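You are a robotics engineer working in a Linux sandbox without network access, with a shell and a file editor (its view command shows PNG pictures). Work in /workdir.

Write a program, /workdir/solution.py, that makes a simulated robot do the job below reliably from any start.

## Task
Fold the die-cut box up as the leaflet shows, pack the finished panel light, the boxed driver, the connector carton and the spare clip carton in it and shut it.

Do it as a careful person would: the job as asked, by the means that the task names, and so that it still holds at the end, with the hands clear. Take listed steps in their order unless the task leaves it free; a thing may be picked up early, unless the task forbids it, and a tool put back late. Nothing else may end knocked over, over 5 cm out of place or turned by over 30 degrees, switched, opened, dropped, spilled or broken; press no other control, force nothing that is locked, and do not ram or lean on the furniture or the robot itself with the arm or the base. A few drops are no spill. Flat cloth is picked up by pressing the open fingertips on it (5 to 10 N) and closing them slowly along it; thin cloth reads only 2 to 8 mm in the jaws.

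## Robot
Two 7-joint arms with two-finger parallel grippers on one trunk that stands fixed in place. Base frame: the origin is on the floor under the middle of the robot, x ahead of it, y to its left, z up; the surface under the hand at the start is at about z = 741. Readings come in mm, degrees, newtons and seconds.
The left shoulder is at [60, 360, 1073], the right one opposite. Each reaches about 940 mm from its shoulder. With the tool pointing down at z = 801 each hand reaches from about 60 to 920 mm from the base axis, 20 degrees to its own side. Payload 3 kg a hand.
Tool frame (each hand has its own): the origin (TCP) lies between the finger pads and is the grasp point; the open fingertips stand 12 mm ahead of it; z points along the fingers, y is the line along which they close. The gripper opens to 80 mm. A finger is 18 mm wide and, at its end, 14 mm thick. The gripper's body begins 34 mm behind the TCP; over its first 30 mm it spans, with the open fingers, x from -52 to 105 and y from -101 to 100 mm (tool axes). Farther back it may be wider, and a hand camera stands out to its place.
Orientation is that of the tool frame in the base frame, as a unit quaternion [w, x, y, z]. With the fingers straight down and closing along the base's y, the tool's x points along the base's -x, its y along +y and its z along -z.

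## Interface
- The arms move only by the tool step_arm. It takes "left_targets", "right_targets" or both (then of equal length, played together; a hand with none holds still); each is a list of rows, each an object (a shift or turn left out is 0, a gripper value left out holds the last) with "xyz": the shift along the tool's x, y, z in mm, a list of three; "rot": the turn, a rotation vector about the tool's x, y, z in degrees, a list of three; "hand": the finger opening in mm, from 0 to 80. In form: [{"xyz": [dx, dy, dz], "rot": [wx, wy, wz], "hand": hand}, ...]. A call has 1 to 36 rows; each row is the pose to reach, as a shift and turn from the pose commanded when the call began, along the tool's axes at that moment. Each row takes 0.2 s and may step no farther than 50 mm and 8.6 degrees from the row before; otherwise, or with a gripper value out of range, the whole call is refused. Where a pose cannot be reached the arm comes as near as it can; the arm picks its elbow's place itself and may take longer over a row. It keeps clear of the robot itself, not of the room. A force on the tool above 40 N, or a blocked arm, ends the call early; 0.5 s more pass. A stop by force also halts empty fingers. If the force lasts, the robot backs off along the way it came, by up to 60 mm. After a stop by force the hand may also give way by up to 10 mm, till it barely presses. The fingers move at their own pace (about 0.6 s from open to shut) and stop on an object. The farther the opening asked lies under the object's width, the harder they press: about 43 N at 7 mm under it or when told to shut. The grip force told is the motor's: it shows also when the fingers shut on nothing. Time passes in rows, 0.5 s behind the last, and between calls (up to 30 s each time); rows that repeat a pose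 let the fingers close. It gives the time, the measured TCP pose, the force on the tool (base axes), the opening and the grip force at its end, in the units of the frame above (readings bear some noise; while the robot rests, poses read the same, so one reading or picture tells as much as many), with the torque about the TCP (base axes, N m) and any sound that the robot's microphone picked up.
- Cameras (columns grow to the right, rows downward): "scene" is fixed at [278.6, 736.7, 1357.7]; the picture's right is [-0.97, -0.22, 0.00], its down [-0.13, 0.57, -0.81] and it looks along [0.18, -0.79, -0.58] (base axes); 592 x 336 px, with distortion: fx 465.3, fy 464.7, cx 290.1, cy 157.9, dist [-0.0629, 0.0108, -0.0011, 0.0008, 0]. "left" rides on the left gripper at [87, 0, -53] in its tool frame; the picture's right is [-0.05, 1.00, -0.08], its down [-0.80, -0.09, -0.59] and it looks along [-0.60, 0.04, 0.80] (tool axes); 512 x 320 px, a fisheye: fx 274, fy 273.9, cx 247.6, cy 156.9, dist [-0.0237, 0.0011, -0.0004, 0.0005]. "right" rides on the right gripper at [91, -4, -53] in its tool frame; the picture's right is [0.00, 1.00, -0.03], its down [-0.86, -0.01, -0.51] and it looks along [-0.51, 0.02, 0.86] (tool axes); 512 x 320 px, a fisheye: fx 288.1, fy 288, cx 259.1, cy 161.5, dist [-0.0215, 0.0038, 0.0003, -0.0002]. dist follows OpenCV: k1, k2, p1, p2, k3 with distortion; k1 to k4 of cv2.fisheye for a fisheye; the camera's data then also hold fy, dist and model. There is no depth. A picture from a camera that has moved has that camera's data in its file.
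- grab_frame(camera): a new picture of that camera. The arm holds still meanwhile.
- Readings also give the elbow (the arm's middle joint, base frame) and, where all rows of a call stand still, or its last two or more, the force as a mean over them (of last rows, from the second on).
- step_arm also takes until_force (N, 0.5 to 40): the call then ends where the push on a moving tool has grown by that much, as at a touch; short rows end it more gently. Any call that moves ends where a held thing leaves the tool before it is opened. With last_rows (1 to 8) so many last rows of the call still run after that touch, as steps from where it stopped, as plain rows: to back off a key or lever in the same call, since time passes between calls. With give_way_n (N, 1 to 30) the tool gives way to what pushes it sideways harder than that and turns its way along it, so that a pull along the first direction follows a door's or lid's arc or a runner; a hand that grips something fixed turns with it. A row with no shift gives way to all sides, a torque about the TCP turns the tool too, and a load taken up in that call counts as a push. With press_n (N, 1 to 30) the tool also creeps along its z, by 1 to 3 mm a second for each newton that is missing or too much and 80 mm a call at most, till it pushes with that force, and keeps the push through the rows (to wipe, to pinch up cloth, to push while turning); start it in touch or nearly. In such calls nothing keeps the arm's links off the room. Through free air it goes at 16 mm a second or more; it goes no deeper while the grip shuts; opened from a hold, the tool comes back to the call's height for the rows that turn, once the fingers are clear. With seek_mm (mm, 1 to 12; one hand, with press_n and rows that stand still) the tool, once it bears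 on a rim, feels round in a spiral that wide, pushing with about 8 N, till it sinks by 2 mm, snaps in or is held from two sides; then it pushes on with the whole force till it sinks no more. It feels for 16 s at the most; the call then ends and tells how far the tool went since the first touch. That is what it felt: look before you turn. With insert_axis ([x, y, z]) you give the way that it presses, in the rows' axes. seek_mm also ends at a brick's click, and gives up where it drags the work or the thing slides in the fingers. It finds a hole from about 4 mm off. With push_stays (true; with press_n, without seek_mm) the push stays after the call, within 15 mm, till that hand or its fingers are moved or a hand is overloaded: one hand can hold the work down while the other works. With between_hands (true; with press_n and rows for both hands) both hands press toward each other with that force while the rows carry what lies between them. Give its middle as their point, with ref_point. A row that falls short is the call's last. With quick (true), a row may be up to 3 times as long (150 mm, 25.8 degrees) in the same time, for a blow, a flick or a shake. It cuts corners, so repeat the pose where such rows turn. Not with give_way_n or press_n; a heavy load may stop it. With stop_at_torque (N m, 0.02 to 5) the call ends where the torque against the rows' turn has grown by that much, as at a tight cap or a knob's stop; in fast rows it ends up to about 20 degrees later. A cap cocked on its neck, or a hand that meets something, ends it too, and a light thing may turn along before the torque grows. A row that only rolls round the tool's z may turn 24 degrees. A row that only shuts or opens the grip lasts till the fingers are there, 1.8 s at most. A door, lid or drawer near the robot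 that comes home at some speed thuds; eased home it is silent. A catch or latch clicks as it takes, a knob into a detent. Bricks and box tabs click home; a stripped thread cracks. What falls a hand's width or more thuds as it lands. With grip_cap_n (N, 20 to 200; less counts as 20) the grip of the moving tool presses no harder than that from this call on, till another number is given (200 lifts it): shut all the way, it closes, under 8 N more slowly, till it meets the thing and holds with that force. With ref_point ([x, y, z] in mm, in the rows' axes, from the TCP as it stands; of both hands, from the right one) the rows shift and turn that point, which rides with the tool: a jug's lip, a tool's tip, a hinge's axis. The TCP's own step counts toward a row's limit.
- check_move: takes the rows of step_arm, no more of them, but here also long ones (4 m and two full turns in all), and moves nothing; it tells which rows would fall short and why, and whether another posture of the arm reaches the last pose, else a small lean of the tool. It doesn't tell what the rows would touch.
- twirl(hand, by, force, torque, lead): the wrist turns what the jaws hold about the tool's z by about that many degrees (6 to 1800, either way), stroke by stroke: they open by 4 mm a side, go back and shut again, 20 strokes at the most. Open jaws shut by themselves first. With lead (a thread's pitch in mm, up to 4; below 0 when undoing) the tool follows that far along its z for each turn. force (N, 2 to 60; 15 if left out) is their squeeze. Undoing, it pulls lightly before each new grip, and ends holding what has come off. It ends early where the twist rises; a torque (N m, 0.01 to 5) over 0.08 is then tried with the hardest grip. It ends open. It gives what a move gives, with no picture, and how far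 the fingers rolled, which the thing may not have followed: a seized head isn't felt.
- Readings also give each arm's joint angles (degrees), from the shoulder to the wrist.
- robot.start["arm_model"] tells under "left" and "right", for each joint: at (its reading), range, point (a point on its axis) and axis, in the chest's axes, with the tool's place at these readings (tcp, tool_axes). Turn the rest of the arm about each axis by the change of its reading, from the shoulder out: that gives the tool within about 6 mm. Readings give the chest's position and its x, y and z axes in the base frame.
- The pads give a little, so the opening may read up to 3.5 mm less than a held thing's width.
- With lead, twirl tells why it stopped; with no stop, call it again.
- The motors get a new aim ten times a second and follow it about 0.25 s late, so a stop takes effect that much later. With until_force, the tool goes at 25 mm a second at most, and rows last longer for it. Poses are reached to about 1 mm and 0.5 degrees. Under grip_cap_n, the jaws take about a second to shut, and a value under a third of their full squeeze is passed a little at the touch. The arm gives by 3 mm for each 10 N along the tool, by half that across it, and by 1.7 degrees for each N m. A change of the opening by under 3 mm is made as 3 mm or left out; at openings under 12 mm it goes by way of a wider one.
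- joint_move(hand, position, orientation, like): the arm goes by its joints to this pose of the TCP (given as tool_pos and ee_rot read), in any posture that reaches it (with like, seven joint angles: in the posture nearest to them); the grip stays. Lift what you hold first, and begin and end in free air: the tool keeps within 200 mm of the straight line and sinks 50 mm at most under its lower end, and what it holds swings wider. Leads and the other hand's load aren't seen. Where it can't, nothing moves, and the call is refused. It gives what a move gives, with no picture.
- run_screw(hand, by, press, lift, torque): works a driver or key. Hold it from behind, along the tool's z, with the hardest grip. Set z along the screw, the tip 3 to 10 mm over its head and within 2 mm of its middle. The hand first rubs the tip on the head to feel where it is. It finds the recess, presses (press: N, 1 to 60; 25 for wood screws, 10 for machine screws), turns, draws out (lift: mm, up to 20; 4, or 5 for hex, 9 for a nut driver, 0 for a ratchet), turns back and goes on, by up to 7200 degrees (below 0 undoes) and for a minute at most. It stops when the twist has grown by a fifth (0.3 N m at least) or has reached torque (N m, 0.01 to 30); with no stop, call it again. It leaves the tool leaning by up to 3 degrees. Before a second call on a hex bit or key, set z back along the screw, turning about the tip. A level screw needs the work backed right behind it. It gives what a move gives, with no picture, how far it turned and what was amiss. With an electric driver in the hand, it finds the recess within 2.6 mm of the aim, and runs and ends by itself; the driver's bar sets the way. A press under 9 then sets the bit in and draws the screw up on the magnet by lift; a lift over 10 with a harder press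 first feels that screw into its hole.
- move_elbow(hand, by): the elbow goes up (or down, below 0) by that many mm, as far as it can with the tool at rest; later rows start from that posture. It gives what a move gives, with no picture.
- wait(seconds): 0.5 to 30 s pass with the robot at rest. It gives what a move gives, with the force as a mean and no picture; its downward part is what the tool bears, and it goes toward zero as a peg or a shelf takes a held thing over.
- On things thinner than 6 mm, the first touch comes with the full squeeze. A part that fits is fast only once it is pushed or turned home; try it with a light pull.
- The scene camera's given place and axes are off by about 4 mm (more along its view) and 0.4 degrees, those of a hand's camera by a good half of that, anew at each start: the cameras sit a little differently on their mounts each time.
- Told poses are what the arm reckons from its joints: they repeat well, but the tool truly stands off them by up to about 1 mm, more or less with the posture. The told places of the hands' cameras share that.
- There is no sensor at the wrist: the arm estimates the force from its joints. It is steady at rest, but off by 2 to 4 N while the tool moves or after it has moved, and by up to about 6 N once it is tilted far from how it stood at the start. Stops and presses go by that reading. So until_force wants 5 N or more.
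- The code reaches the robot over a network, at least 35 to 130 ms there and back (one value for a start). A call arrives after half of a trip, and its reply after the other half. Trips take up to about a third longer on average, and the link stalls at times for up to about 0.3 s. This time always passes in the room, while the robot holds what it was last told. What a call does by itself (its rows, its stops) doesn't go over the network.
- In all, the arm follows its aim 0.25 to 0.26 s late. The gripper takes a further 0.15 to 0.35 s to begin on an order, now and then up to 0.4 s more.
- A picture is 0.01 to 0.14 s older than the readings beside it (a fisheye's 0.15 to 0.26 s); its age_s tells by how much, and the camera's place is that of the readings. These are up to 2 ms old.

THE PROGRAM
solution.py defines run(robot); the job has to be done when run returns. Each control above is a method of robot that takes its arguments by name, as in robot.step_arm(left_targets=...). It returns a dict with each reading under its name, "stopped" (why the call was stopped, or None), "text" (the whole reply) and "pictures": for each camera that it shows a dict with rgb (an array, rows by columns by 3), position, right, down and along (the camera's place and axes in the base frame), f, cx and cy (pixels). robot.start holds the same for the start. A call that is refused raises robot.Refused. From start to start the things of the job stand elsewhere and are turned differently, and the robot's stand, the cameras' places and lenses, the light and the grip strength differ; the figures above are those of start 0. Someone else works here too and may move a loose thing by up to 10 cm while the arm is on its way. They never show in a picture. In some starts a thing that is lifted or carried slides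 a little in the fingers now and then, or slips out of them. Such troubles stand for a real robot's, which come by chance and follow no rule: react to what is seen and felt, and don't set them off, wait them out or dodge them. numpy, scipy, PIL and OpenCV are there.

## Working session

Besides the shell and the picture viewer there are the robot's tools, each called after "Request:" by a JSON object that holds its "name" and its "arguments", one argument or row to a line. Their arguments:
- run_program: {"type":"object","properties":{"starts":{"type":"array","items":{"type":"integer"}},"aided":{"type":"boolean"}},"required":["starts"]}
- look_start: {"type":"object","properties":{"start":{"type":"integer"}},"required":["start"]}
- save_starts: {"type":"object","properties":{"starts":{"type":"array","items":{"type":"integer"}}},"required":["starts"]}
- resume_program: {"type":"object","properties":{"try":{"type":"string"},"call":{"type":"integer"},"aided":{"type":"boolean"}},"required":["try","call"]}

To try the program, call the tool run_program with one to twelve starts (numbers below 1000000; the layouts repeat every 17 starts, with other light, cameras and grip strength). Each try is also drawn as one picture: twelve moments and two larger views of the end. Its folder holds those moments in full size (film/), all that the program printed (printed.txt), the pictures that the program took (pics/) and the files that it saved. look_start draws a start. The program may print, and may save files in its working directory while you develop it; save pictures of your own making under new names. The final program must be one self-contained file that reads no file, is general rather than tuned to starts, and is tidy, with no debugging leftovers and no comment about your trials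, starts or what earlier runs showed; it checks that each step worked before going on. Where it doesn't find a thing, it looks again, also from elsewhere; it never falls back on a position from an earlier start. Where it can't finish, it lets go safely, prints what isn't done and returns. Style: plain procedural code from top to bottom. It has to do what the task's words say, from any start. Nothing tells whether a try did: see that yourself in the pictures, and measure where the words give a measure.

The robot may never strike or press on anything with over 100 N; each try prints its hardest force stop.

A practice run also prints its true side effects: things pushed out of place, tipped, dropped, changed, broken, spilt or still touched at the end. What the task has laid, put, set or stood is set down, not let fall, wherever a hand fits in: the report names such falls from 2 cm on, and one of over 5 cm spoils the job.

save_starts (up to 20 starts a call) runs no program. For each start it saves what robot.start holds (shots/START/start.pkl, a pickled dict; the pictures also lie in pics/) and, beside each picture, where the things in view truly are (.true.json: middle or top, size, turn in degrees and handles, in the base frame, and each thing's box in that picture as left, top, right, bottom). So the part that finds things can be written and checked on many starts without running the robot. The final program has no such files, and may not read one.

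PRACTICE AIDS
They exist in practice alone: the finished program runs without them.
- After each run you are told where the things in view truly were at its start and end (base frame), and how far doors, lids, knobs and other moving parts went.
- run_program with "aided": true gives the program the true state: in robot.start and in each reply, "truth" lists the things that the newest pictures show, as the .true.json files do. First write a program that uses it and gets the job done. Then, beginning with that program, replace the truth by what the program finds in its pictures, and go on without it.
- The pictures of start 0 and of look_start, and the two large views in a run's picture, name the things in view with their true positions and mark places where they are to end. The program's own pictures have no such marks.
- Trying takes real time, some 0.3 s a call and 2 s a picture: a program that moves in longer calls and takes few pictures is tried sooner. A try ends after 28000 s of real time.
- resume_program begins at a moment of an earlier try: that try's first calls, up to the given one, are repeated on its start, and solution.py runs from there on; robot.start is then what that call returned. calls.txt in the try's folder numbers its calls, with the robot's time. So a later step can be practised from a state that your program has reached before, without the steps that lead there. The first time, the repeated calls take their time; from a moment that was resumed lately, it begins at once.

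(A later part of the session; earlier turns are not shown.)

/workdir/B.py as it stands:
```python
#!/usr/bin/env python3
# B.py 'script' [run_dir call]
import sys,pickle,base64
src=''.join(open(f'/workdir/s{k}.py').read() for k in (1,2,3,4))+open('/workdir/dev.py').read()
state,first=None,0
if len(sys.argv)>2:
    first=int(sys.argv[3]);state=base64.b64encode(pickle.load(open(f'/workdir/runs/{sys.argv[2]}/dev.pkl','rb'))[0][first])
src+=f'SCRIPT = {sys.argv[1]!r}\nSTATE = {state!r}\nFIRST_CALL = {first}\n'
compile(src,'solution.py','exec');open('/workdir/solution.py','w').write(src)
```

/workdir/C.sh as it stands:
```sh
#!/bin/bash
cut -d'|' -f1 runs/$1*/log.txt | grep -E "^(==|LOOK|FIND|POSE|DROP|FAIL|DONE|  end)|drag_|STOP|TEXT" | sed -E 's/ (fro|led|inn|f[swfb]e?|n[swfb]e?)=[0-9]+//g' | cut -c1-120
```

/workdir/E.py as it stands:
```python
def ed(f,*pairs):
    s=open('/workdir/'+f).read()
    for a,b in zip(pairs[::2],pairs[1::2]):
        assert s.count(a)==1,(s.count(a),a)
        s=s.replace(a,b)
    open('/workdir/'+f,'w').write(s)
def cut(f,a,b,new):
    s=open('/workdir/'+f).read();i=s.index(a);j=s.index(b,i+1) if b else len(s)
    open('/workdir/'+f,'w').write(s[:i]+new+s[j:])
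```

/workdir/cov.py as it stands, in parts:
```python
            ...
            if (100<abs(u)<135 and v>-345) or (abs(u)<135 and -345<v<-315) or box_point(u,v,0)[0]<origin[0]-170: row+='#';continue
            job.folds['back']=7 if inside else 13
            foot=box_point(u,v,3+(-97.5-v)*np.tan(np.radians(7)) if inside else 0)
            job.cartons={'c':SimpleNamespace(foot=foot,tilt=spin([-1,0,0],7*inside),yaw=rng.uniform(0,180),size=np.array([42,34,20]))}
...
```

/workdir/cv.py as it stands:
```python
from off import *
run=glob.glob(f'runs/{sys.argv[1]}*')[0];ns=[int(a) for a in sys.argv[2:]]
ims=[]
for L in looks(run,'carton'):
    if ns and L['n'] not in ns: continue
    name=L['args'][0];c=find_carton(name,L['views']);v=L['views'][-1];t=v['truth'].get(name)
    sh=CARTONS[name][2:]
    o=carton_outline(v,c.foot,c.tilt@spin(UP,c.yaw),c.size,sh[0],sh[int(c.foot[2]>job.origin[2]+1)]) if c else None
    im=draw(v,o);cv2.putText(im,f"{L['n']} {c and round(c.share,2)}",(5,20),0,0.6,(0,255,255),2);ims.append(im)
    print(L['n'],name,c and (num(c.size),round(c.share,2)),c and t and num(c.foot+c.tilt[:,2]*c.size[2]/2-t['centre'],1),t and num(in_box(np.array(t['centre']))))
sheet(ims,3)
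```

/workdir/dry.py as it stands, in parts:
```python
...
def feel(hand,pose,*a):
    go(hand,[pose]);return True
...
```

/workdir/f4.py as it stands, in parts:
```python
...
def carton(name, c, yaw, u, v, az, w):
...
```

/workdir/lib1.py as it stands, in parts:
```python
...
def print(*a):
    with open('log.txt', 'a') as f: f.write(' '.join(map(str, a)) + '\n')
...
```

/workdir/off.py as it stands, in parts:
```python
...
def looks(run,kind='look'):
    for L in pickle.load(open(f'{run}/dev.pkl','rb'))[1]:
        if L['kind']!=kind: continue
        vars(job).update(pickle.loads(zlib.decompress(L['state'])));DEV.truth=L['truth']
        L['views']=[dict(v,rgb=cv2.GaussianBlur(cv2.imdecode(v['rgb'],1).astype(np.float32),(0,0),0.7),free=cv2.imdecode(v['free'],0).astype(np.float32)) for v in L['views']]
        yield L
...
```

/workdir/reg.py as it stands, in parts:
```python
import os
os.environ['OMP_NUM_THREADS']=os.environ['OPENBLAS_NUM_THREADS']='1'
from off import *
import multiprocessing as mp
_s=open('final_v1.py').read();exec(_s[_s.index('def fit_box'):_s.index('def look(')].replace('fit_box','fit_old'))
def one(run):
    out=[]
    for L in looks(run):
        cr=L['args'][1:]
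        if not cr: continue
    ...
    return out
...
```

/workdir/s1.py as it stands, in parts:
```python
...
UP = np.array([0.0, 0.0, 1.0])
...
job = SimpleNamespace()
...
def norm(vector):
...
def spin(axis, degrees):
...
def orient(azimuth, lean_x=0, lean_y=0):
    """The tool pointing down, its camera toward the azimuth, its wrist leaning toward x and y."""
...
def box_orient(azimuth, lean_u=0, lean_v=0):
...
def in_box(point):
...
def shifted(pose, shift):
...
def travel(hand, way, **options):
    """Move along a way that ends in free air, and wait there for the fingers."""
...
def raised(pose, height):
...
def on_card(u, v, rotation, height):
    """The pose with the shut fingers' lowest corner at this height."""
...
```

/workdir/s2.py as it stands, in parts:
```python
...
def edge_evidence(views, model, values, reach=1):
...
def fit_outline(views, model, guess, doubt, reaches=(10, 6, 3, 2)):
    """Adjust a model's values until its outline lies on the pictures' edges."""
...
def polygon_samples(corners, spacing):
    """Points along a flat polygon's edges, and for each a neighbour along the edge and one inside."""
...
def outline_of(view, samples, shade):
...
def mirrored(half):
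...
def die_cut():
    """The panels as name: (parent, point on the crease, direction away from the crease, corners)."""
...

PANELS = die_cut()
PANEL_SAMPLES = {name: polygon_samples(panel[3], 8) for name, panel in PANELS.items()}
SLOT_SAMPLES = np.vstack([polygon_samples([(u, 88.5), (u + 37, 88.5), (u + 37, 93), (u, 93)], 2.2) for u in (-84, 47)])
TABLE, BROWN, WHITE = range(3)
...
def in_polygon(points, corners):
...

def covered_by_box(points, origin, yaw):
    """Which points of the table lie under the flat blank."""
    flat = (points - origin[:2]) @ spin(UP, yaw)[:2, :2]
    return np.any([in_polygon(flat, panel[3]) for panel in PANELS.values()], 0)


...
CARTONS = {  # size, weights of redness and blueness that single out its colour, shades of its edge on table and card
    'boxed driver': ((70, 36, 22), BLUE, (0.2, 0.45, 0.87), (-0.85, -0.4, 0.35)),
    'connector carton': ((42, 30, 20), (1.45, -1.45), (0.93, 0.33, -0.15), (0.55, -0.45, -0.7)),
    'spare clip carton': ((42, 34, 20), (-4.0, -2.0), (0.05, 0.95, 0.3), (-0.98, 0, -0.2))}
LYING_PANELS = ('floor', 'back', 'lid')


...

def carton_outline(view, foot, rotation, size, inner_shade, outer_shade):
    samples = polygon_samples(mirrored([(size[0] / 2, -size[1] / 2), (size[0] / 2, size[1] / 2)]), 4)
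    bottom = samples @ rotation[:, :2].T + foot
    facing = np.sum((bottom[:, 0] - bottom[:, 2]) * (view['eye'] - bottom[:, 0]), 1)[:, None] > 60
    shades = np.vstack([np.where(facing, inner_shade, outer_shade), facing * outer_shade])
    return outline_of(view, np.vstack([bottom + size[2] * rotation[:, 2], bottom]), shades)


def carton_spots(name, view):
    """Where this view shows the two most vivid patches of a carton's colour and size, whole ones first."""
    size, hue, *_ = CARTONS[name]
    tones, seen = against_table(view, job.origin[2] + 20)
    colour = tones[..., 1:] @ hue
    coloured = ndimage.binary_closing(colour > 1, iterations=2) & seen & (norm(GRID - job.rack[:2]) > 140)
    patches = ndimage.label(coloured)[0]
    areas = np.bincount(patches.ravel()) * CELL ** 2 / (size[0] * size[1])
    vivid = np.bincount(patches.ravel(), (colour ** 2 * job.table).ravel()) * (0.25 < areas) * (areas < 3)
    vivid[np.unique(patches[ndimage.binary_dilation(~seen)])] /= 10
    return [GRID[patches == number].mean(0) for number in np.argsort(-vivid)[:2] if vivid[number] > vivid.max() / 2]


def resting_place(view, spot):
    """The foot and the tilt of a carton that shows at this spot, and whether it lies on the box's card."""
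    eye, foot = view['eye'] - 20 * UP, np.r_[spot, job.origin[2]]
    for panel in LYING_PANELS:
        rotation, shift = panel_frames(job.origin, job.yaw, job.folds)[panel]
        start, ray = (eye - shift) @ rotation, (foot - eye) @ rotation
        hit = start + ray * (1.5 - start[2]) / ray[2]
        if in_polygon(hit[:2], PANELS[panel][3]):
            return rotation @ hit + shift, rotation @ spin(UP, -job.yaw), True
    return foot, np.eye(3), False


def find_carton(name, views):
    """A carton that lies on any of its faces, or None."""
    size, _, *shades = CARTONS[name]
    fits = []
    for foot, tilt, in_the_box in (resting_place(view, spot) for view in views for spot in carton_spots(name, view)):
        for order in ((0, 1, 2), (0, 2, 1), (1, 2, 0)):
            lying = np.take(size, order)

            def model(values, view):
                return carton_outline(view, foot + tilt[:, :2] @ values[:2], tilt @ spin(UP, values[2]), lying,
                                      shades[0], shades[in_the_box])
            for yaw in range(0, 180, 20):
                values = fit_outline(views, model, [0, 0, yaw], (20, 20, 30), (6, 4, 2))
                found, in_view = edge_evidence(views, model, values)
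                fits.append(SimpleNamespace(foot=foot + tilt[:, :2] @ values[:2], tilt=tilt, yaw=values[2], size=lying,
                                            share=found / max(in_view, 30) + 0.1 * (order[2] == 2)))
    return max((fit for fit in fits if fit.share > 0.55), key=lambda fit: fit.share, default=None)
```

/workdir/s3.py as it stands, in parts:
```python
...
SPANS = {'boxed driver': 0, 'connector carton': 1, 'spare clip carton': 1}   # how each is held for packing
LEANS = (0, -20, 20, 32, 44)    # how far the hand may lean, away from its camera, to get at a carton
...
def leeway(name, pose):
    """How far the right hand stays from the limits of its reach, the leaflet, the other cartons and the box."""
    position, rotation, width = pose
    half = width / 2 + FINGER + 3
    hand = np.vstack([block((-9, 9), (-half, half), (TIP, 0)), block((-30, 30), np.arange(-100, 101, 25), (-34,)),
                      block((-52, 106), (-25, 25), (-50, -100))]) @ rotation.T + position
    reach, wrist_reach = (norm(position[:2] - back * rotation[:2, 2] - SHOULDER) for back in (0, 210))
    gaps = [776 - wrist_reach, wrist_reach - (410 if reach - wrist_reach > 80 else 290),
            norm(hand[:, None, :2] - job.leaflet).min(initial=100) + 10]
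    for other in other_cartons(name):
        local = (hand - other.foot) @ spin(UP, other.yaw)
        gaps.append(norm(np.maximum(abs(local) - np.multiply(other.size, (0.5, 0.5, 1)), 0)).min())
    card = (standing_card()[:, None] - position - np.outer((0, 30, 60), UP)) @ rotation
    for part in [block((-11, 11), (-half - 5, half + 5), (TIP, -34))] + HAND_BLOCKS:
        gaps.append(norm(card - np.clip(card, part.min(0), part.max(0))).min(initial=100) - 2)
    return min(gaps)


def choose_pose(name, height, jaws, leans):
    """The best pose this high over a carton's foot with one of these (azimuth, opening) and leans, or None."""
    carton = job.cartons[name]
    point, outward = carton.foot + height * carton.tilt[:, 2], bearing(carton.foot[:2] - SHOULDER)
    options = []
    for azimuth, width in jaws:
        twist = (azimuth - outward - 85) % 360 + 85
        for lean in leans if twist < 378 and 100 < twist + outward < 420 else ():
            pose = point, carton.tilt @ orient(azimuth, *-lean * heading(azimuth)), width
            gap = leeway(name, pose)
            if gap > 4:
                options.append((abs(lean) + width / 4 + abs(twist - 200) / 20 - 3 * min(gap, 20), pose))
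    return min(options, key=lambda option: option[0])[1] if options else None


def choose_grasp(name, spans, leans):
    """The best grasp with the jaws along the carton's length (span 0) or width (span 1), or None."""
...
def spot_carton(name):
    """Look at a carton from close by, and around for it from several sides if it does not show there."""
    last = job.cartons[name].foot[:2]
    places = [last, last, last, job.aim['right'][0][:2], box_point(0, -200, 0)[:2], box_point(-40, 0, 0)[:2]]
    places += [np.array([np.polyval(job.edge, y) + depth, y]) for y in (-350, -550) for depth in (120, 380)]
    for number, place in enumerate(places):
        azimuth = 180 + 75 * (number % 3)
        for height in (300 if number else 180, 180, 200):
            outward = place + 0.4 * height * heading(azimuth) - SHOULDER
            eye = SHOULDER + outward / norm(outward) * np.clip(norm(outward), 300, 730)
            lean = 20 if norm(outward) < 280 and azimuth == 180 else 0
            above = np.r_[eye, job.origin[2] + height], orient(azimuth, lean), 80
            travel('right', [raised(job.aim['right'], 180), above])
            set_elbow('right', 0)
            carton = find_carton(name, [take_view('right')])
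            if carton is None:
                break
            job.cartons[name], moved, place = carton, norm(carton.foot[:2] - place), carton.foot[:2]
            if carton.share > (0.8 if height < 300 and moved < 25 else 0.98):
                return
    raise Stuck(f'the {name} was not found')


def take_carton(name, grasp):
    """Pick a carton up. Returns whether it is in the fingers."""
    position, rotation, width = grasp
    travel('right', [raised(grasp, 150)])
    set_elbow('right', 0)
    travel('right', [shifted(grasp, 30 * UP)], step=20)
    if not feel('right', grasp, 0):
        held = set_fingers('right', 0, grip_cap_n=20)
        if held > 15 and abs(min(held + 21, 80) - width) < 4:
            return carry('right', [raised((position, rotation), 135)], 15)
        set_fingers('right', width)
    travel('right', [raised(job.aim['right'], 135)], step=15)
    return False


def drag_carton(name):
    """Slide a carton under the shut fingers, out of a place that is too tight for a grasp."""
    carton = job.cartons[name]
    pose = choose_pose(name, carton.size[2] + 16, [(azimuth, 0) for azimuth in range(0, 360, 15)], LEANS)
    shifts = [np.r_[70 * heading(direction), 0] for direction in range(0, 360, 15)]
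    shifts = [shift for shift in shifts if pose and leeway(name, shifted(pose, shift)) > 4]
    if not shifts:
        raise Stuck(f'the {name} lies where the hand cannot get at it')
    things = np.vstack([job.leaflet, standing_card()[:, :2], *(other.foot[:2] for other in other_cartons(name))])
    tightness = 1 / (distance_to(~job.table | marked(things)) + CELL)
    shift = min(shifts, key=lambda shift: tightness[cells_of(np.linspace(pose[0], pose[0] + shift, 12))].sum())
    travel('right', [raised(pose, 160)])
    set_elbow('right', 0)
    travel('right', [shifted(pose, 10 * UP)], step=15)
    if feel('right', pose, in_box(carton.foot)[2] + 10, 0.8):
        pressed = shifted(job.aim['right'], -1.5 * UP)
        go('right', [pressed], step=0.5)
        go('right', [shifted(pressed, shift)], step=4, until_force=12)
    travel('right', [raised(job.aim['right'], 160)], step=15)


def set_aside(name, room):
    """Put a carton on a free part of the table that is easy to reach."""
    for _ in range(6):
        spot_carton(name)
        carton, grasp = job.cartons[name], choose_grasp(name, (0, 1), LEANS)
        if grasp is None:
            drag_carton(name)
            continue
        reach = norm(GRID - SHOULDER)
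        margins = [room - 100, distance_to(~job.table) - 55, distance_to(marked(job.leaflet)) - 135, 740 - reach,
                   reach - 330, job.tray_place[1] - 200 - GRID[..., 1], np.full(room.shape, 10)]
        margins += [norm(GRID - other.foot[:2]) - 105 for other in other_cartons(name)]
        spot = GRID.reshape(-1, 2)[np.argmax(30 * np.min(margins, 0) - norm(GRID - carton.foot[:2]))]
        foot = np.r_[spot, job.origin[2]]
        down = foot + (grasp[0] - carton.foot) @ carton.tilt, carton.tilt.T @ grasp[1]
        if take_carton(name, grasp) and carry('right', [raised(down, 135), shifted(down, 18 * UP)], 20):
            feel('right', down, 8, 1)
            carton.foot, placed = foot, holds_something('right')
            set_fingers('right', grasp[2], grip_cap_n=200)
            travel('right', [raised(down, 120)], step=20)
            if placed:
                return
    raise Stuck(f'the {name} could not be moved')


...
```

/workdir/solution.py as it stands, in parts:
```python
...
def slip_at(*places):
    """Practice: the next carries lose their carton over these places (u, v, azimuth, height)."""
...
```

```bash
cd /workdir && python3 - <<'EOF'
from E import *
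cut('s2.py','def resting_place(',None,'''def find_carton(name, views):
    """A carton that lies on any of its faces, on the table or on the box's card, or None."""
    size, _, shade, shade_on_card = CARTONS[name]
    fits = []
    for spot in (spot for view in views for spot in carton_spots(name, view)):
        on_box = covered_by_box(spot, job.origin, job.yaw, LYING_PANELS)
        base, outer_shade = (job.origin[2] + 3, shade_on_card) if on_box else (job.origin[2], shade)
        for order in ((0, 1, 2), (0, 2, 1), (1, 2, 0)):
            lying = np.take(size, order)

            def model(values, view):
                return carton_outline(view, values, lying, base, shade, outer_shade)
            for yaw in range(0, 180, 20):
                values = fit_outline(views, model, [*spot, yaw], (20, 20, 30), (6, 4, 2))
                found, in_view = edge_evidence(views, model, values)
                fits.append(SimpleNamespace(foot=np.r_[values[:2], base], yaw=values[2], size=lying,
                                            share=found / max(in_view, 30) + 0.1 * (order[2] == 2)))
    return max((fit for fit in fits if fit.share > 0.55), key=lambda fit: fit.share, default=None)
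''')
cut('s2.py','def carton_outline(','def carton_spots','''def carton_outline(view, values, size, base, inner_shade, outer_shade):
    samples = polygon_samples(mirrored([(size[0] / 2, -size[1] / 2), (size[0] / 2, size[1] / 2)]), 4)
    foot = samples @ spin(UP, values[2])[:, :2].T + [*values[:2], base]
    facing = np.sum((foot[:, 0] - foot[:, 2]) * (view['eye'] - foot[:, 0]), 1)[:, None] > 60
    shades = np.vstack([np.where(facing, inner_shade, outer_shade), facing * outer_shade])
    return outline_of(view, np.vstack([foot + size[2] * UP, foot]), shades)


''')
ed('s2.py',"LYING_PANELS = ('floor', 'back', 'lid')\n","",
"PANELS = die_cut()\n","PANELS = die_cut()\nLYING_PANELS = ('floor', 'back', 'lid')\n",
'''def covered_by_box(points, origin, yaw):
    """Which points of the table lie under the flat blank."""''','''def covered_by_box(points, origin, yaw, panels=tuple(PANELS)):
    """Which points of the table lie under these panels of the flat blank."""''',
"[in_polygon(flat, panel[3]) for panel in PANELS.values()]","[in_polygon(flat, PANELS[name][3]) for name in panels]")
ed('s3.py',"carton.foot + height * carton.tilt[:, 2]","carton.foot + height * UP","carton.tilt @ orient(azimuth","orient(azimuth",
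"down = foot + (grasp[0] - carton.foot) @ carton.tilt, carton.tilt.T @ grasp[1]","down = shifted(grasp[:2], foot - carton.foot)",
"feel('right', pose, in_box(carton.foot)[2] + 10, 0.8)","feel('right', pose, 10, 0.8)",
".min(initial=100) - 2)",".min(initial=100))",
"""        if grasp is None:
            drag_carton(name)
            continue
""","""        if grasp is None:
            make_room(name)
            continue
""",
"def set_aside(","""def make_room(name):
    \"\"\"Ease the open lid down out of the hand's way; if it is down already, drag the carton clear.\"\"\"
    if job.folds['back'] < 3:
        drag_carton(name)
        return
    flat = on_card(0, -240, box_orient(180), 3)
    travel('right', [raised(flat, 180), shifted(flat, 60 * UP)], step=20)
    feel('right', flat, 2)
    travel('right', [raised(flat, 180)], step=20)
    job.folds['back'] = 0


def set_aside(""",
"""    travel('right', [raised(pose, 160)])
    set_elbow""","""    travel('right', [raised(pose, 150)])
    set_elbow""","travel('right', [raised(job.aim['right'], 160)], step=15)","travel('right', [raised(job.aim['right'], 135)], step=15)")
ed('cov.py',"job.folds['back']=7 if inside else 13","job.folds['back']=0","3+(-97.5-v)*np.tan(np.radians(7)) if inside","3 if inside")
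ed('cv.py',"carton_outline(v,c.foot,c.tilt@spin(UP,c.yaw),c.size,sh[0]","carton_outline(v,[*c.foot[:2],c.yaw],c.size,c.foot[2],sh[0]","c.tilt[:,2]","UP")
EOF
python3 cov.py 2>/dev/null | grep -v '^ *[-0-9]* \.*$'
./B.py "slip_at((175,-290,150,25),None,(-60,-385,225,135),None,(20,-190,160,135),(88,-300,225,135),None); rest('pack_cartons')" 094_start71 532
```

```text
origin (470, 0)
 -200 #####################################
 -180 #####################################
 -160 .........d.dd.ddddddddddddd....d.d...
 -140 ..........dddddddddddddddddddddddd..d
 -120 .........dddd########################
 -100 .........dXXX###XXdddddddXXXXXddd.ddd
  -80 .........dXXX###ddd.....d...dd...d.dd
  -60 .........dXXX###d.............d...ddd
  -40 ........d.XXX###.....................
  -20 .......d..XXX###.....................
    0 ..........XXX###.....................
   20 ........ddXXX###.....................
   40 .........dXXX###....................d
   60 ........d.XXX###....................d
   80 ..........XXX###ddd..d...ddddd....ddd
  100 ..........XXX###XXdddddddXXXXdddd..dd
  120 ...........dd########################
  140 ..............dddd.dddd.dddd.d..d.d..
  160 .................d....d..........dd..

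origin (600, -90)
 -200 #####################################
 -180 #####################################
 -160 ..............................d...d..
 -140 ............d.dddddddddddd.dd.ddd...d
 -120 ...........dd########################
 -100 .........dXXX###XXdddddddXXXXdddd.ddd
  -80 ........d.XXX###dd.d.d...d.dd.ddd.ddd
  -60 .........dXXX###.............d....d.d
  -40 ........ddXXX###.....................
  -20 ........d.XXX###.....................
    0 ........ddXXX###.....................
   20 .........dXXX###.....................
   40 ........ddXXX###.....................
   60 .........dXXX###d...................d
   80 ........ddXXX###ddddd.d....d.d....ddd
  100 ..........XXX###XXdddddddXXXXdddddddd
  120 ............d########################
  140 ................dd.ddd.dddd.d.ddddd..
  160 ...................d........d...dd...
  280 d.d..................................
```

Request:
{"name": "resume_program", "arguments": {
  "try": "094_start71",
  "call": 532,
  "aided": true
}}

```text
start 71: the program ran to its end; ended at 1758 s after 401 calls; force stops 0; side effects: none; picture: runs/100_start71/film.png
truly, at the start (base frame, mm): die-cut box middle [662.0, 85.0, 749.0], turned 171.0 degrees; finished panel light middle [669.0, 366.0, 836.0], turned 3.0 degrees; die-cut box inside top [661.0, 83.0, 750.0], turned 171.0 degrees; boxed driver middle [934.0, -260.0, 758.0], turned 78.0 degrees; connector carton middle [757.0, -503.0, 757.0], turned -8.0 degrees; spare clip carton middle [749.0, -401.0, 757.0], turned 81.0 degrees; die-cut box right side middle [517.0, 107.0, 749.0], turned to 0.0 degrees (shut 90.0, open 0.0); die-cut box right front ear middle [536.0, 229.0, 749.0], turned to 0.0 degrees (shut 90.0, open 0.0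); spring clip middle [596.0, 357.0, 835.0], turned to -0.0 degrees (shut 0.0, open 140.0); die-cut box right lid wing middle [490.0, -138.0, 749.0], turned to 0.0 degrees (shut 90.0, open 0.0); die-cut box right back ear middle [498.0, -15.0, 749.0], turned to 0.0 degrees (shut 90.0, open 0.0); die-cut box lid flap middle [607.0, -269.0, 749.0], turned to 0.0 degrees (shut 90.0, open 0.0); die-cut box lid middle [625.0, -156.0, 749.0], turned to 0.0 degrees (shut 90.0, open 0.0); die-cut box front wall middle [681.0, 208.0, 749.0], turned to -0.0 degrees (shut 90.0, open 0.0); die-cut box wall top middle [685.0, 237.0, 749.0], turned to -0.0 degrees (shut 90.0, open 0.0); die-cut box back wall middle [643.0, -38.0, 749.0], turned to -0.0 degrees (shut 90.0, open 0.0)
truly, at the end (base frame, mm): die-cut box wall top middle [619.0, 115.0, 802.0], turned to 79.5 degrees (shut 90.0, open 0.0); die-cut box front wall middle [619.0, 119.0, 775.0], turned to 89.6 degrees (shut 90.0, open 0.0); die-cut box inner wall middle [619.0, 112.0, 777.0], turned to 99.6 degrees (shut 90.0, open 0.0); die-cut box back wall middle [618.0, -78.0, 775.0], turned to 87.6 degrees (shut 90.0, open 0.0); die-cut box lid flap middle [619.0, 107.0, 780.0], turned to 87.4 degrees (shut 90.0, open 0.0); die-cut box lid middle [618.0, 14.0, 802.0], turned to 92.3 degrees (shut 90.0, open 0.0); die-cut box left side middle [738.0, 20.0, 775.0], turned to 89.3 degrees (shut 90.0, open 0.0); die-cut box right lid wing middle [503.0, 18.0, 781.0], turned to 89.2 degrees (shut 90.0, open 0.0); die-cut box right side middle [499.0, 21.0, 775.0], turned to 89.9 degrees (shut 90.0, open 0.0); box leaflet middle [1020.0, 95.0, 880.0], turned -99.0 degrees
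truly, parts that move: die-cut box right side turns from 90 (shut) to 0 (open) degrees: 0 at the start, 0 to 89.9 on the way, 89.9 at the end; die-cut box right front ear turns from 90 (shut) to 0 (open) degrees: 0 at the start, 0 to 89.6 on the way, 89.6 at the end; spring clip turns from 0 (shut) to 140 (open) degrees: -0 at the start, -0 to -0 on the way, -0 at the end; die-cut box right lid wing turns from 90 (shut) to 0 (open) degrees: 0 at the start, 0 to 89.3 on the way, 89.2 at the end; die-cut box right back ear turns from 90 (shut) to 0 (open) degrees: 0 at the start, 0 to 90 on the way, 89.5 at the end; die-cut box lid flap turns from 90 (shut) to 0 (open) degrees: 0 at the start, 0 to 103.2 on the way, 87.4 at the end; die-cut box lid turns from 90 (shut) to 0 (open) degrees: 0 at the start, -3.4 to 92.3 on the way, 92.3 at the end; die-cut box front wall turns from 90 (shut) to 0 (open) degrees: -0 at the start, -0 to 89.6 on the way, 89.6 at the end
```

```bash
cd /workdir && ./C.sh 100
```

```text
== #532 pack_cartons t=1051 real=2
LOOK #536 lr 0.78 [619 2 747 -0.7] err[0.3 -1.3 -0.2 -0.2] bac=14 fla=57 
== #536 pack_carton boxed driver -24 t=1054 real=6
FIND boxed dri [808 -418] 80 h22 s0.95 err[-0.1 -0.5 -0]
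POSE 2 170 -0 -0 w80 gap 25 at [194 -417 20]
LOOK #546 l 0.84 [620 2 747 -0.5] err[0.8 -1.6 -0.2 0.0] bac=14 fla=57 
DROPPED 175 -290 150
LOOK #556 lr 0.75 [620 2 747 -0.4] err[1.3 -1.5 -0.2 0.2] bac=14(13) fla=57 
FIND boxed dri [792 -289] 60 h22 s0.74 err[0.0 -0.4 -0]
FIND boxed dri [792 -289] 60 h22 s0.72 err[-0.3 -0.2 -0]
FIND boxed dri [792 -290] 60 h22 s0.79 err[-0.4 -0.7 -0]
FIND boxed dri None None
FIND boxed dri [790 -290] 59 h22 s1.06 err[-1.8 -0.5 -1]
POSE 2 None
== #572 set_aside boxed driver t=1106 real=57
FIND boxed dri [791 -289] 60 h22 s0.70 err[-0.6 -0.2 -0]
FIND boxed dri [792 -289] 59 h22 s0.73 err[-0.4 -0.1 -1]
FIND boxed dri [792 -290] 61 h22 s0.76 err[-0.4 -0.8 1]
FIND boxed dri None None
FIND boxed dri [790 -290] 59 h22 s1.05 err[-1.7 -0.6 -1]
POSE 4 None
FIND boxed dri [792 -289] 60 h22 s0.98 err[-0.2 -0.4 -0]
POSE 4 330 -0 -0 w80 gap 12 at [173 -290 20]
FIND boxed dri [800 -416] 59 h22 s1.07 err[0.3 -0.0 0]
POSE 2 329 -0 -0 w80 gap 25 at [183 -417 20]
LOOK #619 l 0.84 [620 2 747 -0.6] err[0.7 -1.7 -0.2 -0.2] bac=3 fla=57 
== #630 pack_carton connector carton 38 t=1236 real=190
FIND connector [757 -503] 171 h20 s1.10 err[-0.3 -0.3 -1]
POSE 2 171 -0 -0 w50 gap 50 at [142 -504 20]
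LOOK #641 l 0.84 [620 2 747 -0.6] err[0.6 -1.4 -0.2 -0.2] fla=57 
 #643 TEXT heard: thud
DROPPED -60 -385 225
LOOK #651 lr 0.83 [620 2 747 -0.5] err[0.9 -1.5 -0.2 0.0] bac=3(1) fla=57 
FIND connector [547 -372] 41 h20 s1.00 err[0.4 -0.6 -1]
POSE 2 None
== #654 set_aside connector carton t=1274 real=228
FIND connector [547 -371] 41 h20 s0.99 err[0.4 -0.2 -1]
POSE 4 None
== #657 drag_carton connector carton t=1276 real=231
POSE 24 270 -0 -0 w0 gap 6 at [-69 -374 36]
 #658 drag_cart r [-68.5 -373.4 150.3] e[1 0 0] F[0 -2 -0] w0.0/21.0 o[-1 -0 1]  
 #659 drag_cart r [-68.9 -373.7 45.8] e[0 -0 -0] F[1 -0 -1] w0.0/21.3 o[-2 0 0]  
 #660 drag_cart r [-69.2 -373.8 32.3] e[0 -0 6] F[1 -1 -0] w0.0/21.1 o[-1 0 -0] touch 
 #661 drag_cart r [-69.3 -373.8 32.2] e[-0 -0 1] F[-0 -1 2] w0.0/21.1 o[-1 0 -0]  
 #662 drag_cart r [-51.3 -440.4 32.0] e[-1 1 1] F[1 1 5] w0.0/20.5 o[-1 1 -1]  
 #663 drag_cart r [-51.0 -441.7 134.9] e[-1 -0 -0] F[1 -2 -1] w0.0/20.8 o[-0 -1 0]  
FIND connector [563 -425] 42 h20 s1.10 err[-0.6 -0.0 -0]
POSE 4 222 -15 -13 w50 gap 13 at [-53 -427 20]
FIND connector [749 -480] 42 h20 s1.10 err[-0.5 0.1 0]
POSE 2 222 -0 -0 w50 gap 28 at [133 -480 20]
LOOK #687 l 0.84 [620 2 747 -0.5] err[0.7 -1.4 -0.2 -0.1] fla=57 
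== #697 pack_carton spare clip carton 12 t=1373 real=332
FIND spare cli [647 -540] 82 h20 s0.98 err[-0.7 0.1 -0]
POSE 2 262 -0 -0 w54 gap 100 at [32 -541 20]
LOOK #707 l 0.84 [620 2 747 -0.6] err[0.6 -1.4 -0.2 -0.4] fla=57 
 #709 TEXT heard: thud
DROPPED 20 -190 160
LOOK #717 lr 0.81 [620 2 747 -0.6] err[0.7 -1.5 -0.2 -0.2] bac=2(0) lid=-2 fla=57 
FIND spare cli [640 -186] 158 h20 s0.91 err[1.2 -1.1 -0]
POSE 2 158 -0 -0 w54 gap 6 at [22 -188 23]
LOOK #727 l 0.84 [620 2 747 -0.6] err[0.8 -1.5 -0.2 -0.2] bac=2 lid=-2 fla=57 
 #729 TEXT heard: thud
DROPPED 88 -300 225
LOOK #737 lr 0.79 [621 2 747 -0.3] err[1.5 -1.8 -0.2 0.0] bac=2(0) lid=-3 fla=57 
FIND spare cli [704 -300] 44 h20 s0.73 err[0.8 -0.9 0]
FIND spare cli [704 -300] 44 h20 s0.73 err[0.7 -1.0 0]
FIND spare cli [704 -300] 44 h20 s0.75 err[0.6 -0.9 0]
FIND spare cli None None
FIND spare cli None None
FIND spare cli [702 -305] 133 h20 s0.70 err[-1.0 -6.2 89]
FIND spare cli [704 -300] 44 h20 s0.76 err[0.6 -1.0 0]
FIND spare cli [704 -300] 45 h20 s0.73 err[0.8 -1.0 1]
FIND spare cli [704 -301] 44 h20 s0.72 err[0.6 -2.2 0]
FIND spare cli None None
FIND spare cli None None
FIND spare cli [702 -301] 45 h20 s0.78 err[-0.8 -1.5 1]
FIND spare cli [703 -300] 48 h20 s0.74 err[-0.2 -0.6 4]
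FIND spare cli [704 -300] 44 h20 s0.73 err[0.7 -1.0 0]
FIND spare cli [703 -299] 44 h20 s0.96 err[-0.4 -0.1 -0]
FIND spare cli None None
FIND spare cli [703 -300] 43 h20 s1.04 err[-0.3 -0.6 -1]
POSE 2 None
== #790 set_aside spare clip carton t=1507 real=464
FIND spare cli [704 -300] 45 h20 s0.76 err[0.7 -0.8 1]
FIND spare cli [704 -300] 45 h20 s0.72 err[0.6 -0.9 1]
FIND spare cli [704 -300] 44 h20 s0.73 err[0.7 -1.2 0]
FIND spare cli None None
FIND spare cli None None
FIND spare cli [703 -300] 42 h20 s0.76 err[0.3 -0.8 -2]
FIND spare cli [704 -300] 45 h20 s0.74 err[0.7 -1.0 1]
FIND spare cli [704 -300] 44 h20 s0.74 err[0.5 -1.0 0]
FIND spare cli [703 -301] 44 h20 s0.72 err[0.4 -2.2 0]
FIND spare cli None None
FIND spare cli None None
FIND spare cli [702 -301] 45 h20 s0.77 err[-0.7 -1.6 1]
FIND spare cli [704 -306] 135 h20 s0.73 err[1.1 -6.6 -89]
FIND spare cli [704 -300] 44 h20 s0.68 err[0.9 -1.1 0]
FIND spare cli [703 -300] 44 h20 s1.00 err[-0.3 -0.7 0]
POSE 4 None
== #838 drag_carton spare clip carton t=1571 real=522
POSE 24 180 -0 -0 w0 gap 20 at [84 -301 39]
 #839 drag_cart r [85.5 -300.7 149.1] e[2 0 -1] F[1 -2 -0] w0.0/16.2 o[-1 -1 0]  
 #841 drag_cart r [83.7 -301.4 49.4] e[-0 -1 0] F[2 -1 -1] w0.0/15.7 o[-1 -1 2]  
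 #842 drag_cart r [83.8 -300.8 35.6] e[-0 0 7] F[1 -2 -0] w0.0/15.8 o[-1 -1 2] touch 
 #843 drag_cart r [83.8 -300.8 35.4] e[0 0 1] F[-0 -2 3] w0.0/16.0 o[-1 -0 2]  
 #844 drag_cart r [23.4 -266.0 35.2] e[0 0 1] F[2 -3 3] w0.0/16.0 o[-1 -0 2]  
 #845 drag_cart r [23.0 -265.7 134.9] e[0 0 -0] F[1 -1 -0] w0.0/16.2 o[-1 -2 0]  
FIND spare cli [650 -270] 36 h20 s0.94 err[1.4 -0.9 0]
FIND spare cli [649 -270] 38 h20 s0.94 err[0.4 -0.5 2]
POSE 4 218 -0 -0 w54 gap 13 at [30 -271 23]
FIND spare cli [648 -488] 37 h20 s0.93 err[-0.1 0.1 0]
POSE 2 217 -0 -0 w54 gap 34 at [30 -489 20]
LOOK #870 l 0.84 [620 2 747 -0.6] err[0.8 -1.8 -0.2 -0.1] fla=57 
== #875 shut_lid t=1652 real=621
LOOK #882 lr 0.88 [620 2 747 -0.6] err[0.7 -1.7 -0.2 -0.1] bac=1(0) fla=57(56) 
== #885 raise_back t=1668 real=636
LOOK #895 r 0.77 [621 4 747 -0.7] err[1.7 0.5 -0.2 -0.4] bac=15(15) fla=57 
== #904 lower_lid t=1714 real=773
== #905 tuck_flap 114 t=1725 real=798
LOOK #907 l 0.94 [620 12 747 -0.4] err[1.1 -1.4 -0.2 -0.2] bac=90 lid=62(63) fla=57(76) 
LOOK #910 l 0.94 [620 18 747 -0.2] err[0.8 -1.3 -0.2 -0.1] bac=90 lid=63(67) fla=57(41) 
LOOK #921 l 0.93 [618 19 747 -0.4] err[0.1 -1.2 -0.2 -0.2] bac=87 lid=86 fla=91 
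LOOK #930 lr 0.97 [618 20 747 -0.5] err[-0.5 -0.4 -0.2 -0.3] bac=88 lid=92(91) fla=87 
DONE
LOOK #933 end [618 20 747 -0.5] err[-0.5 -0.4 -0.2 -0.3] bac=88 lid=92 fla=87 
  end finished  [27 -9 21] yaw 181 tilt 180
  end boxed dri [-84 -56 14] yaw -89 tilt 0
  end connector [-86 57 13] yaw 1 tilt 0
  end spare cli [-86 12 13] yaw 1 tilt 0
```

```bash
cd /workdir && python3 - <<'EOF'
from E import *
ed('s3.py',"if carton.share > (0.8 if height < 300 and moved < 25 else 0.98):","if carton.share > (0.8 - 0.03 * number if height < 300 and moved < 25 else 0.98):")
EOF
cat s1.py s2.py s3.py s4.py > solution.py && cp solution.py final_v2.py && python3 -m py_compile solution.py && wc -l solution.py && awk 'length>130' solution.py | wc -l; python3 - <<'EOF'
import ast,re
s=open('solution.py').read();t=ast.parse(s)
names=[n.name for n in t.body if isinstance(n,(ast.FunctionDef,ast.ClassDef))]+[x.id for n in t.body if isinstance(n,ast.Assign) for x in ast.walk(n.targets[0]) if isinstance(x,ast.Name)]
print('unused',[n for n in names if len(re.findall(r'\b'+n+r'\b',s))<2])
import builtins,symtable
g=set(names)|{'np','cv2','ndimage','Rotation','suppress','SimpleNamespace'}|set(dir(builtins))
def walk(tb):
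    for x in tb.get_symbols():
        if x.is_global() and x.get_name() not in g: print('undefined',x.get_name(),tb.get_name())
    for c in tb.get_children(): walk(c)
walk(symtable.symtable(s,'s','exec'))
EOF
grep -n "def standing_card" -A128 s3.py | cut -d- -f2- | sed -n '72,129p'
```

```text
1693 solution.py
1
unused ['run']
undefined name top
undefined panel top
undefined u top
                return
    raise Stuck(f'the {name} was not found')


def take_carton(name, grasp):
    """Pick a carton up. Returns whether it is in the fingers."""
    position, rotation, width = grasp
    travel('right', [raised(grasp, 150)])
    set_elbow('right', 0)
    travel('right', [shifted(grasp, 30 * UP)], step=20)
    if not feel('right', grasp, 0):
        held = set_fingers('right', 0, grip_cap_n=20)
        if held > 15 and abs(min(held + 21, 80) - width) < 4:
            return carry('right', [raised((position, rotation), 135)], 15)
        set_fingers('right', width)
    travel('right', [raised(job.aim['right'], 135)], step=15)
    return False


def drag_carton(name):
    """Slide a carton under the shut fingers, out of a place that is too tight for a grasp."""
    carton = job.cartons[name]
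    pose = choose_pose(name, carton.size[2] + 16, [(azimuth, 0) for azimuth in range(0, 360, 15)], LEANS)
    shifts = [np.r_[70 * heading(direction), 0] for direction in range(0, 360, 15)]
    shifts = [shift for shift in shifts if pose and leeway(name, shifted(pose, shift)) > 4]
    if not shifts:
        raise Stuck(f'the {name} lies where the hand cannot get at it')
    things = np.vstack([job.leaflet, standing_card()[:, :2], *(other.foot[:2] for other in other_cartons(name))])
    tightness = 1 / (distance_to(~job.table | marked(things)) + CELL)
    shift = min(shifts, key=lambda shift: tightness[cells_of(np.linspace(pose[0], pose[0] + shift, 12))].sum())
    travel('right', [raised(pose, 150)])
    set_elbow('right', 0)
    travel('right', [shifted(pose, 10 * UP)], step=15)
    if feel('right', pose, 10, 0.8):
        pressed = shifted(job.aim['right'], -1.5 * UP)
        go('right', [pressed], step=0.5)
        go('right', [shifted(pressed, shift)], step=4, until_force=12)
    travel('right', [raised(job.aim['right'], 135)], step=15)


def make_room(name):
    """Ease the open lid down out of the hand's way; if it is down already, drag the carton clear."""
    if job.folds['back'] < 3:
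        drag_carton(name)
        return
    flat = on_card(0, -240, box_orient(180), 3)
    travel('right', [raised(flat, 180), shifted(flat, 60 * UP)], step=20)
    feel('right', flat, 2)
    travel('right', [raised(flat, 180)], step=20)
    job.folds['back'] = 0


def set_aside(name, room):
    """Put a carton on a free part of the table that is easy to reach."""
    for _ in range(6):
        spot_carton(name)
        carton, grasp = job.cartons[name], choose_grasp(name, (0, 1), LEANS)
        if grasp is None:
```

```bash
cd /workdir && python3 - <<'EOF'
from off import *
# survey regression: cartons from the three survey views, and a grasp or drag for each
for run in sorted(glob.glob('runs/09[34]*')):
    o=[];cs={}
    lamp=next(looks(run,'lamp'));views=lamp['views'][1::2]
    T={k:t for v in views for k,t in v['truth'].items()}
    next(looks(run,'carton'))
    for name in CARTONS:
        c=cs[name]=find_carton(name,views)
        o.append(f"{c.share:.2f}/{norm(c.foot[:2]-T[name]['centre'][:2]):.0f}" if c else 'NONE')
    job.cartons=cs
    print(run[5:],*o,[('P' if choose_grasp(n,[SPANS[n]],[0]) else 'g' if choose_grasp(n,(0,1),LEANS) else 'NONE') for n in CARTONS])
EOF
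```

```text
093_start57 0.95/3 1.10/4 1.03/4 ['g', 'P', 'P']
093_start58 0.96/2 1.10/2 1.04/1 ['g', 'P', 'P']
093_start59 1.10/7 1.10/3 1.04/4 ['P', 'g', 'P']
093_start60 1.09/3 1.10/3 1.07/4 ['P', 'P', 'P']
093_start61 1.00/5 1.10/4 1.06/4 ['P', 'P', 'P']
093_start62 1.04/2 1.10/3 1.10/2 ['P', 'P', 'P']
093_start63 1.08/3 1.10/4 0.99/4 ['P', 'P', 'P']
093_start64 1.01/3 1.10/3 0.97/3 ['P', 'P', 'P']
093_start65 1.07/3 1.10/3 1.08/2 ['g', 'g', 'P']
093_start66 1.10/3 1.10/3 1.00/3 ['P', 'g', 'P']
093_start67 1.05/5 1.10/4 1.09/4 ['P', 'P', 'P']
093_start68 1.08/2 1.10/2 1.10/2 ['P', 'g', 'P']
094_start69 1.10/3 1.10/3 1.02/4 ['P', 'P', 'P']
094_start70 1.04/4 1.10/3 0.95/3 ['P', 'P', 'P']
094_start71 0.85/12 1.09/4 1.04/5 ['g', 'P', 'P']
094_start72 1.07/1 1.10/4 1.08/3 ['P', 'P', 'P']
094_start73 1.07/5 1.09/5 1.09/4 ['P', 'P', 'P']
094_start75 0.96/3 1.10/3 1.04/2 ['g', 'P', 'P']
094_start76 1.10/5 1.10/7 1.09/5 ['P', 'g', 'P']
094_start78 1.00/8 1.10/6 1.07/6 ['P', 'P', 'P']
094_start79 1.05/1 1.10/1 1.10/1 ['P', 'P', 'P']
094_start81 1.07/1 1.10/1 1.00/1 ['P', 'P', 'P']
094_start83 1.09/1 1.10/2 0.98/2 ['P', 'g', 'P']
094_start84 1.05/7 1.10/5 1.10/5 ['P', 'P', 'P']
```

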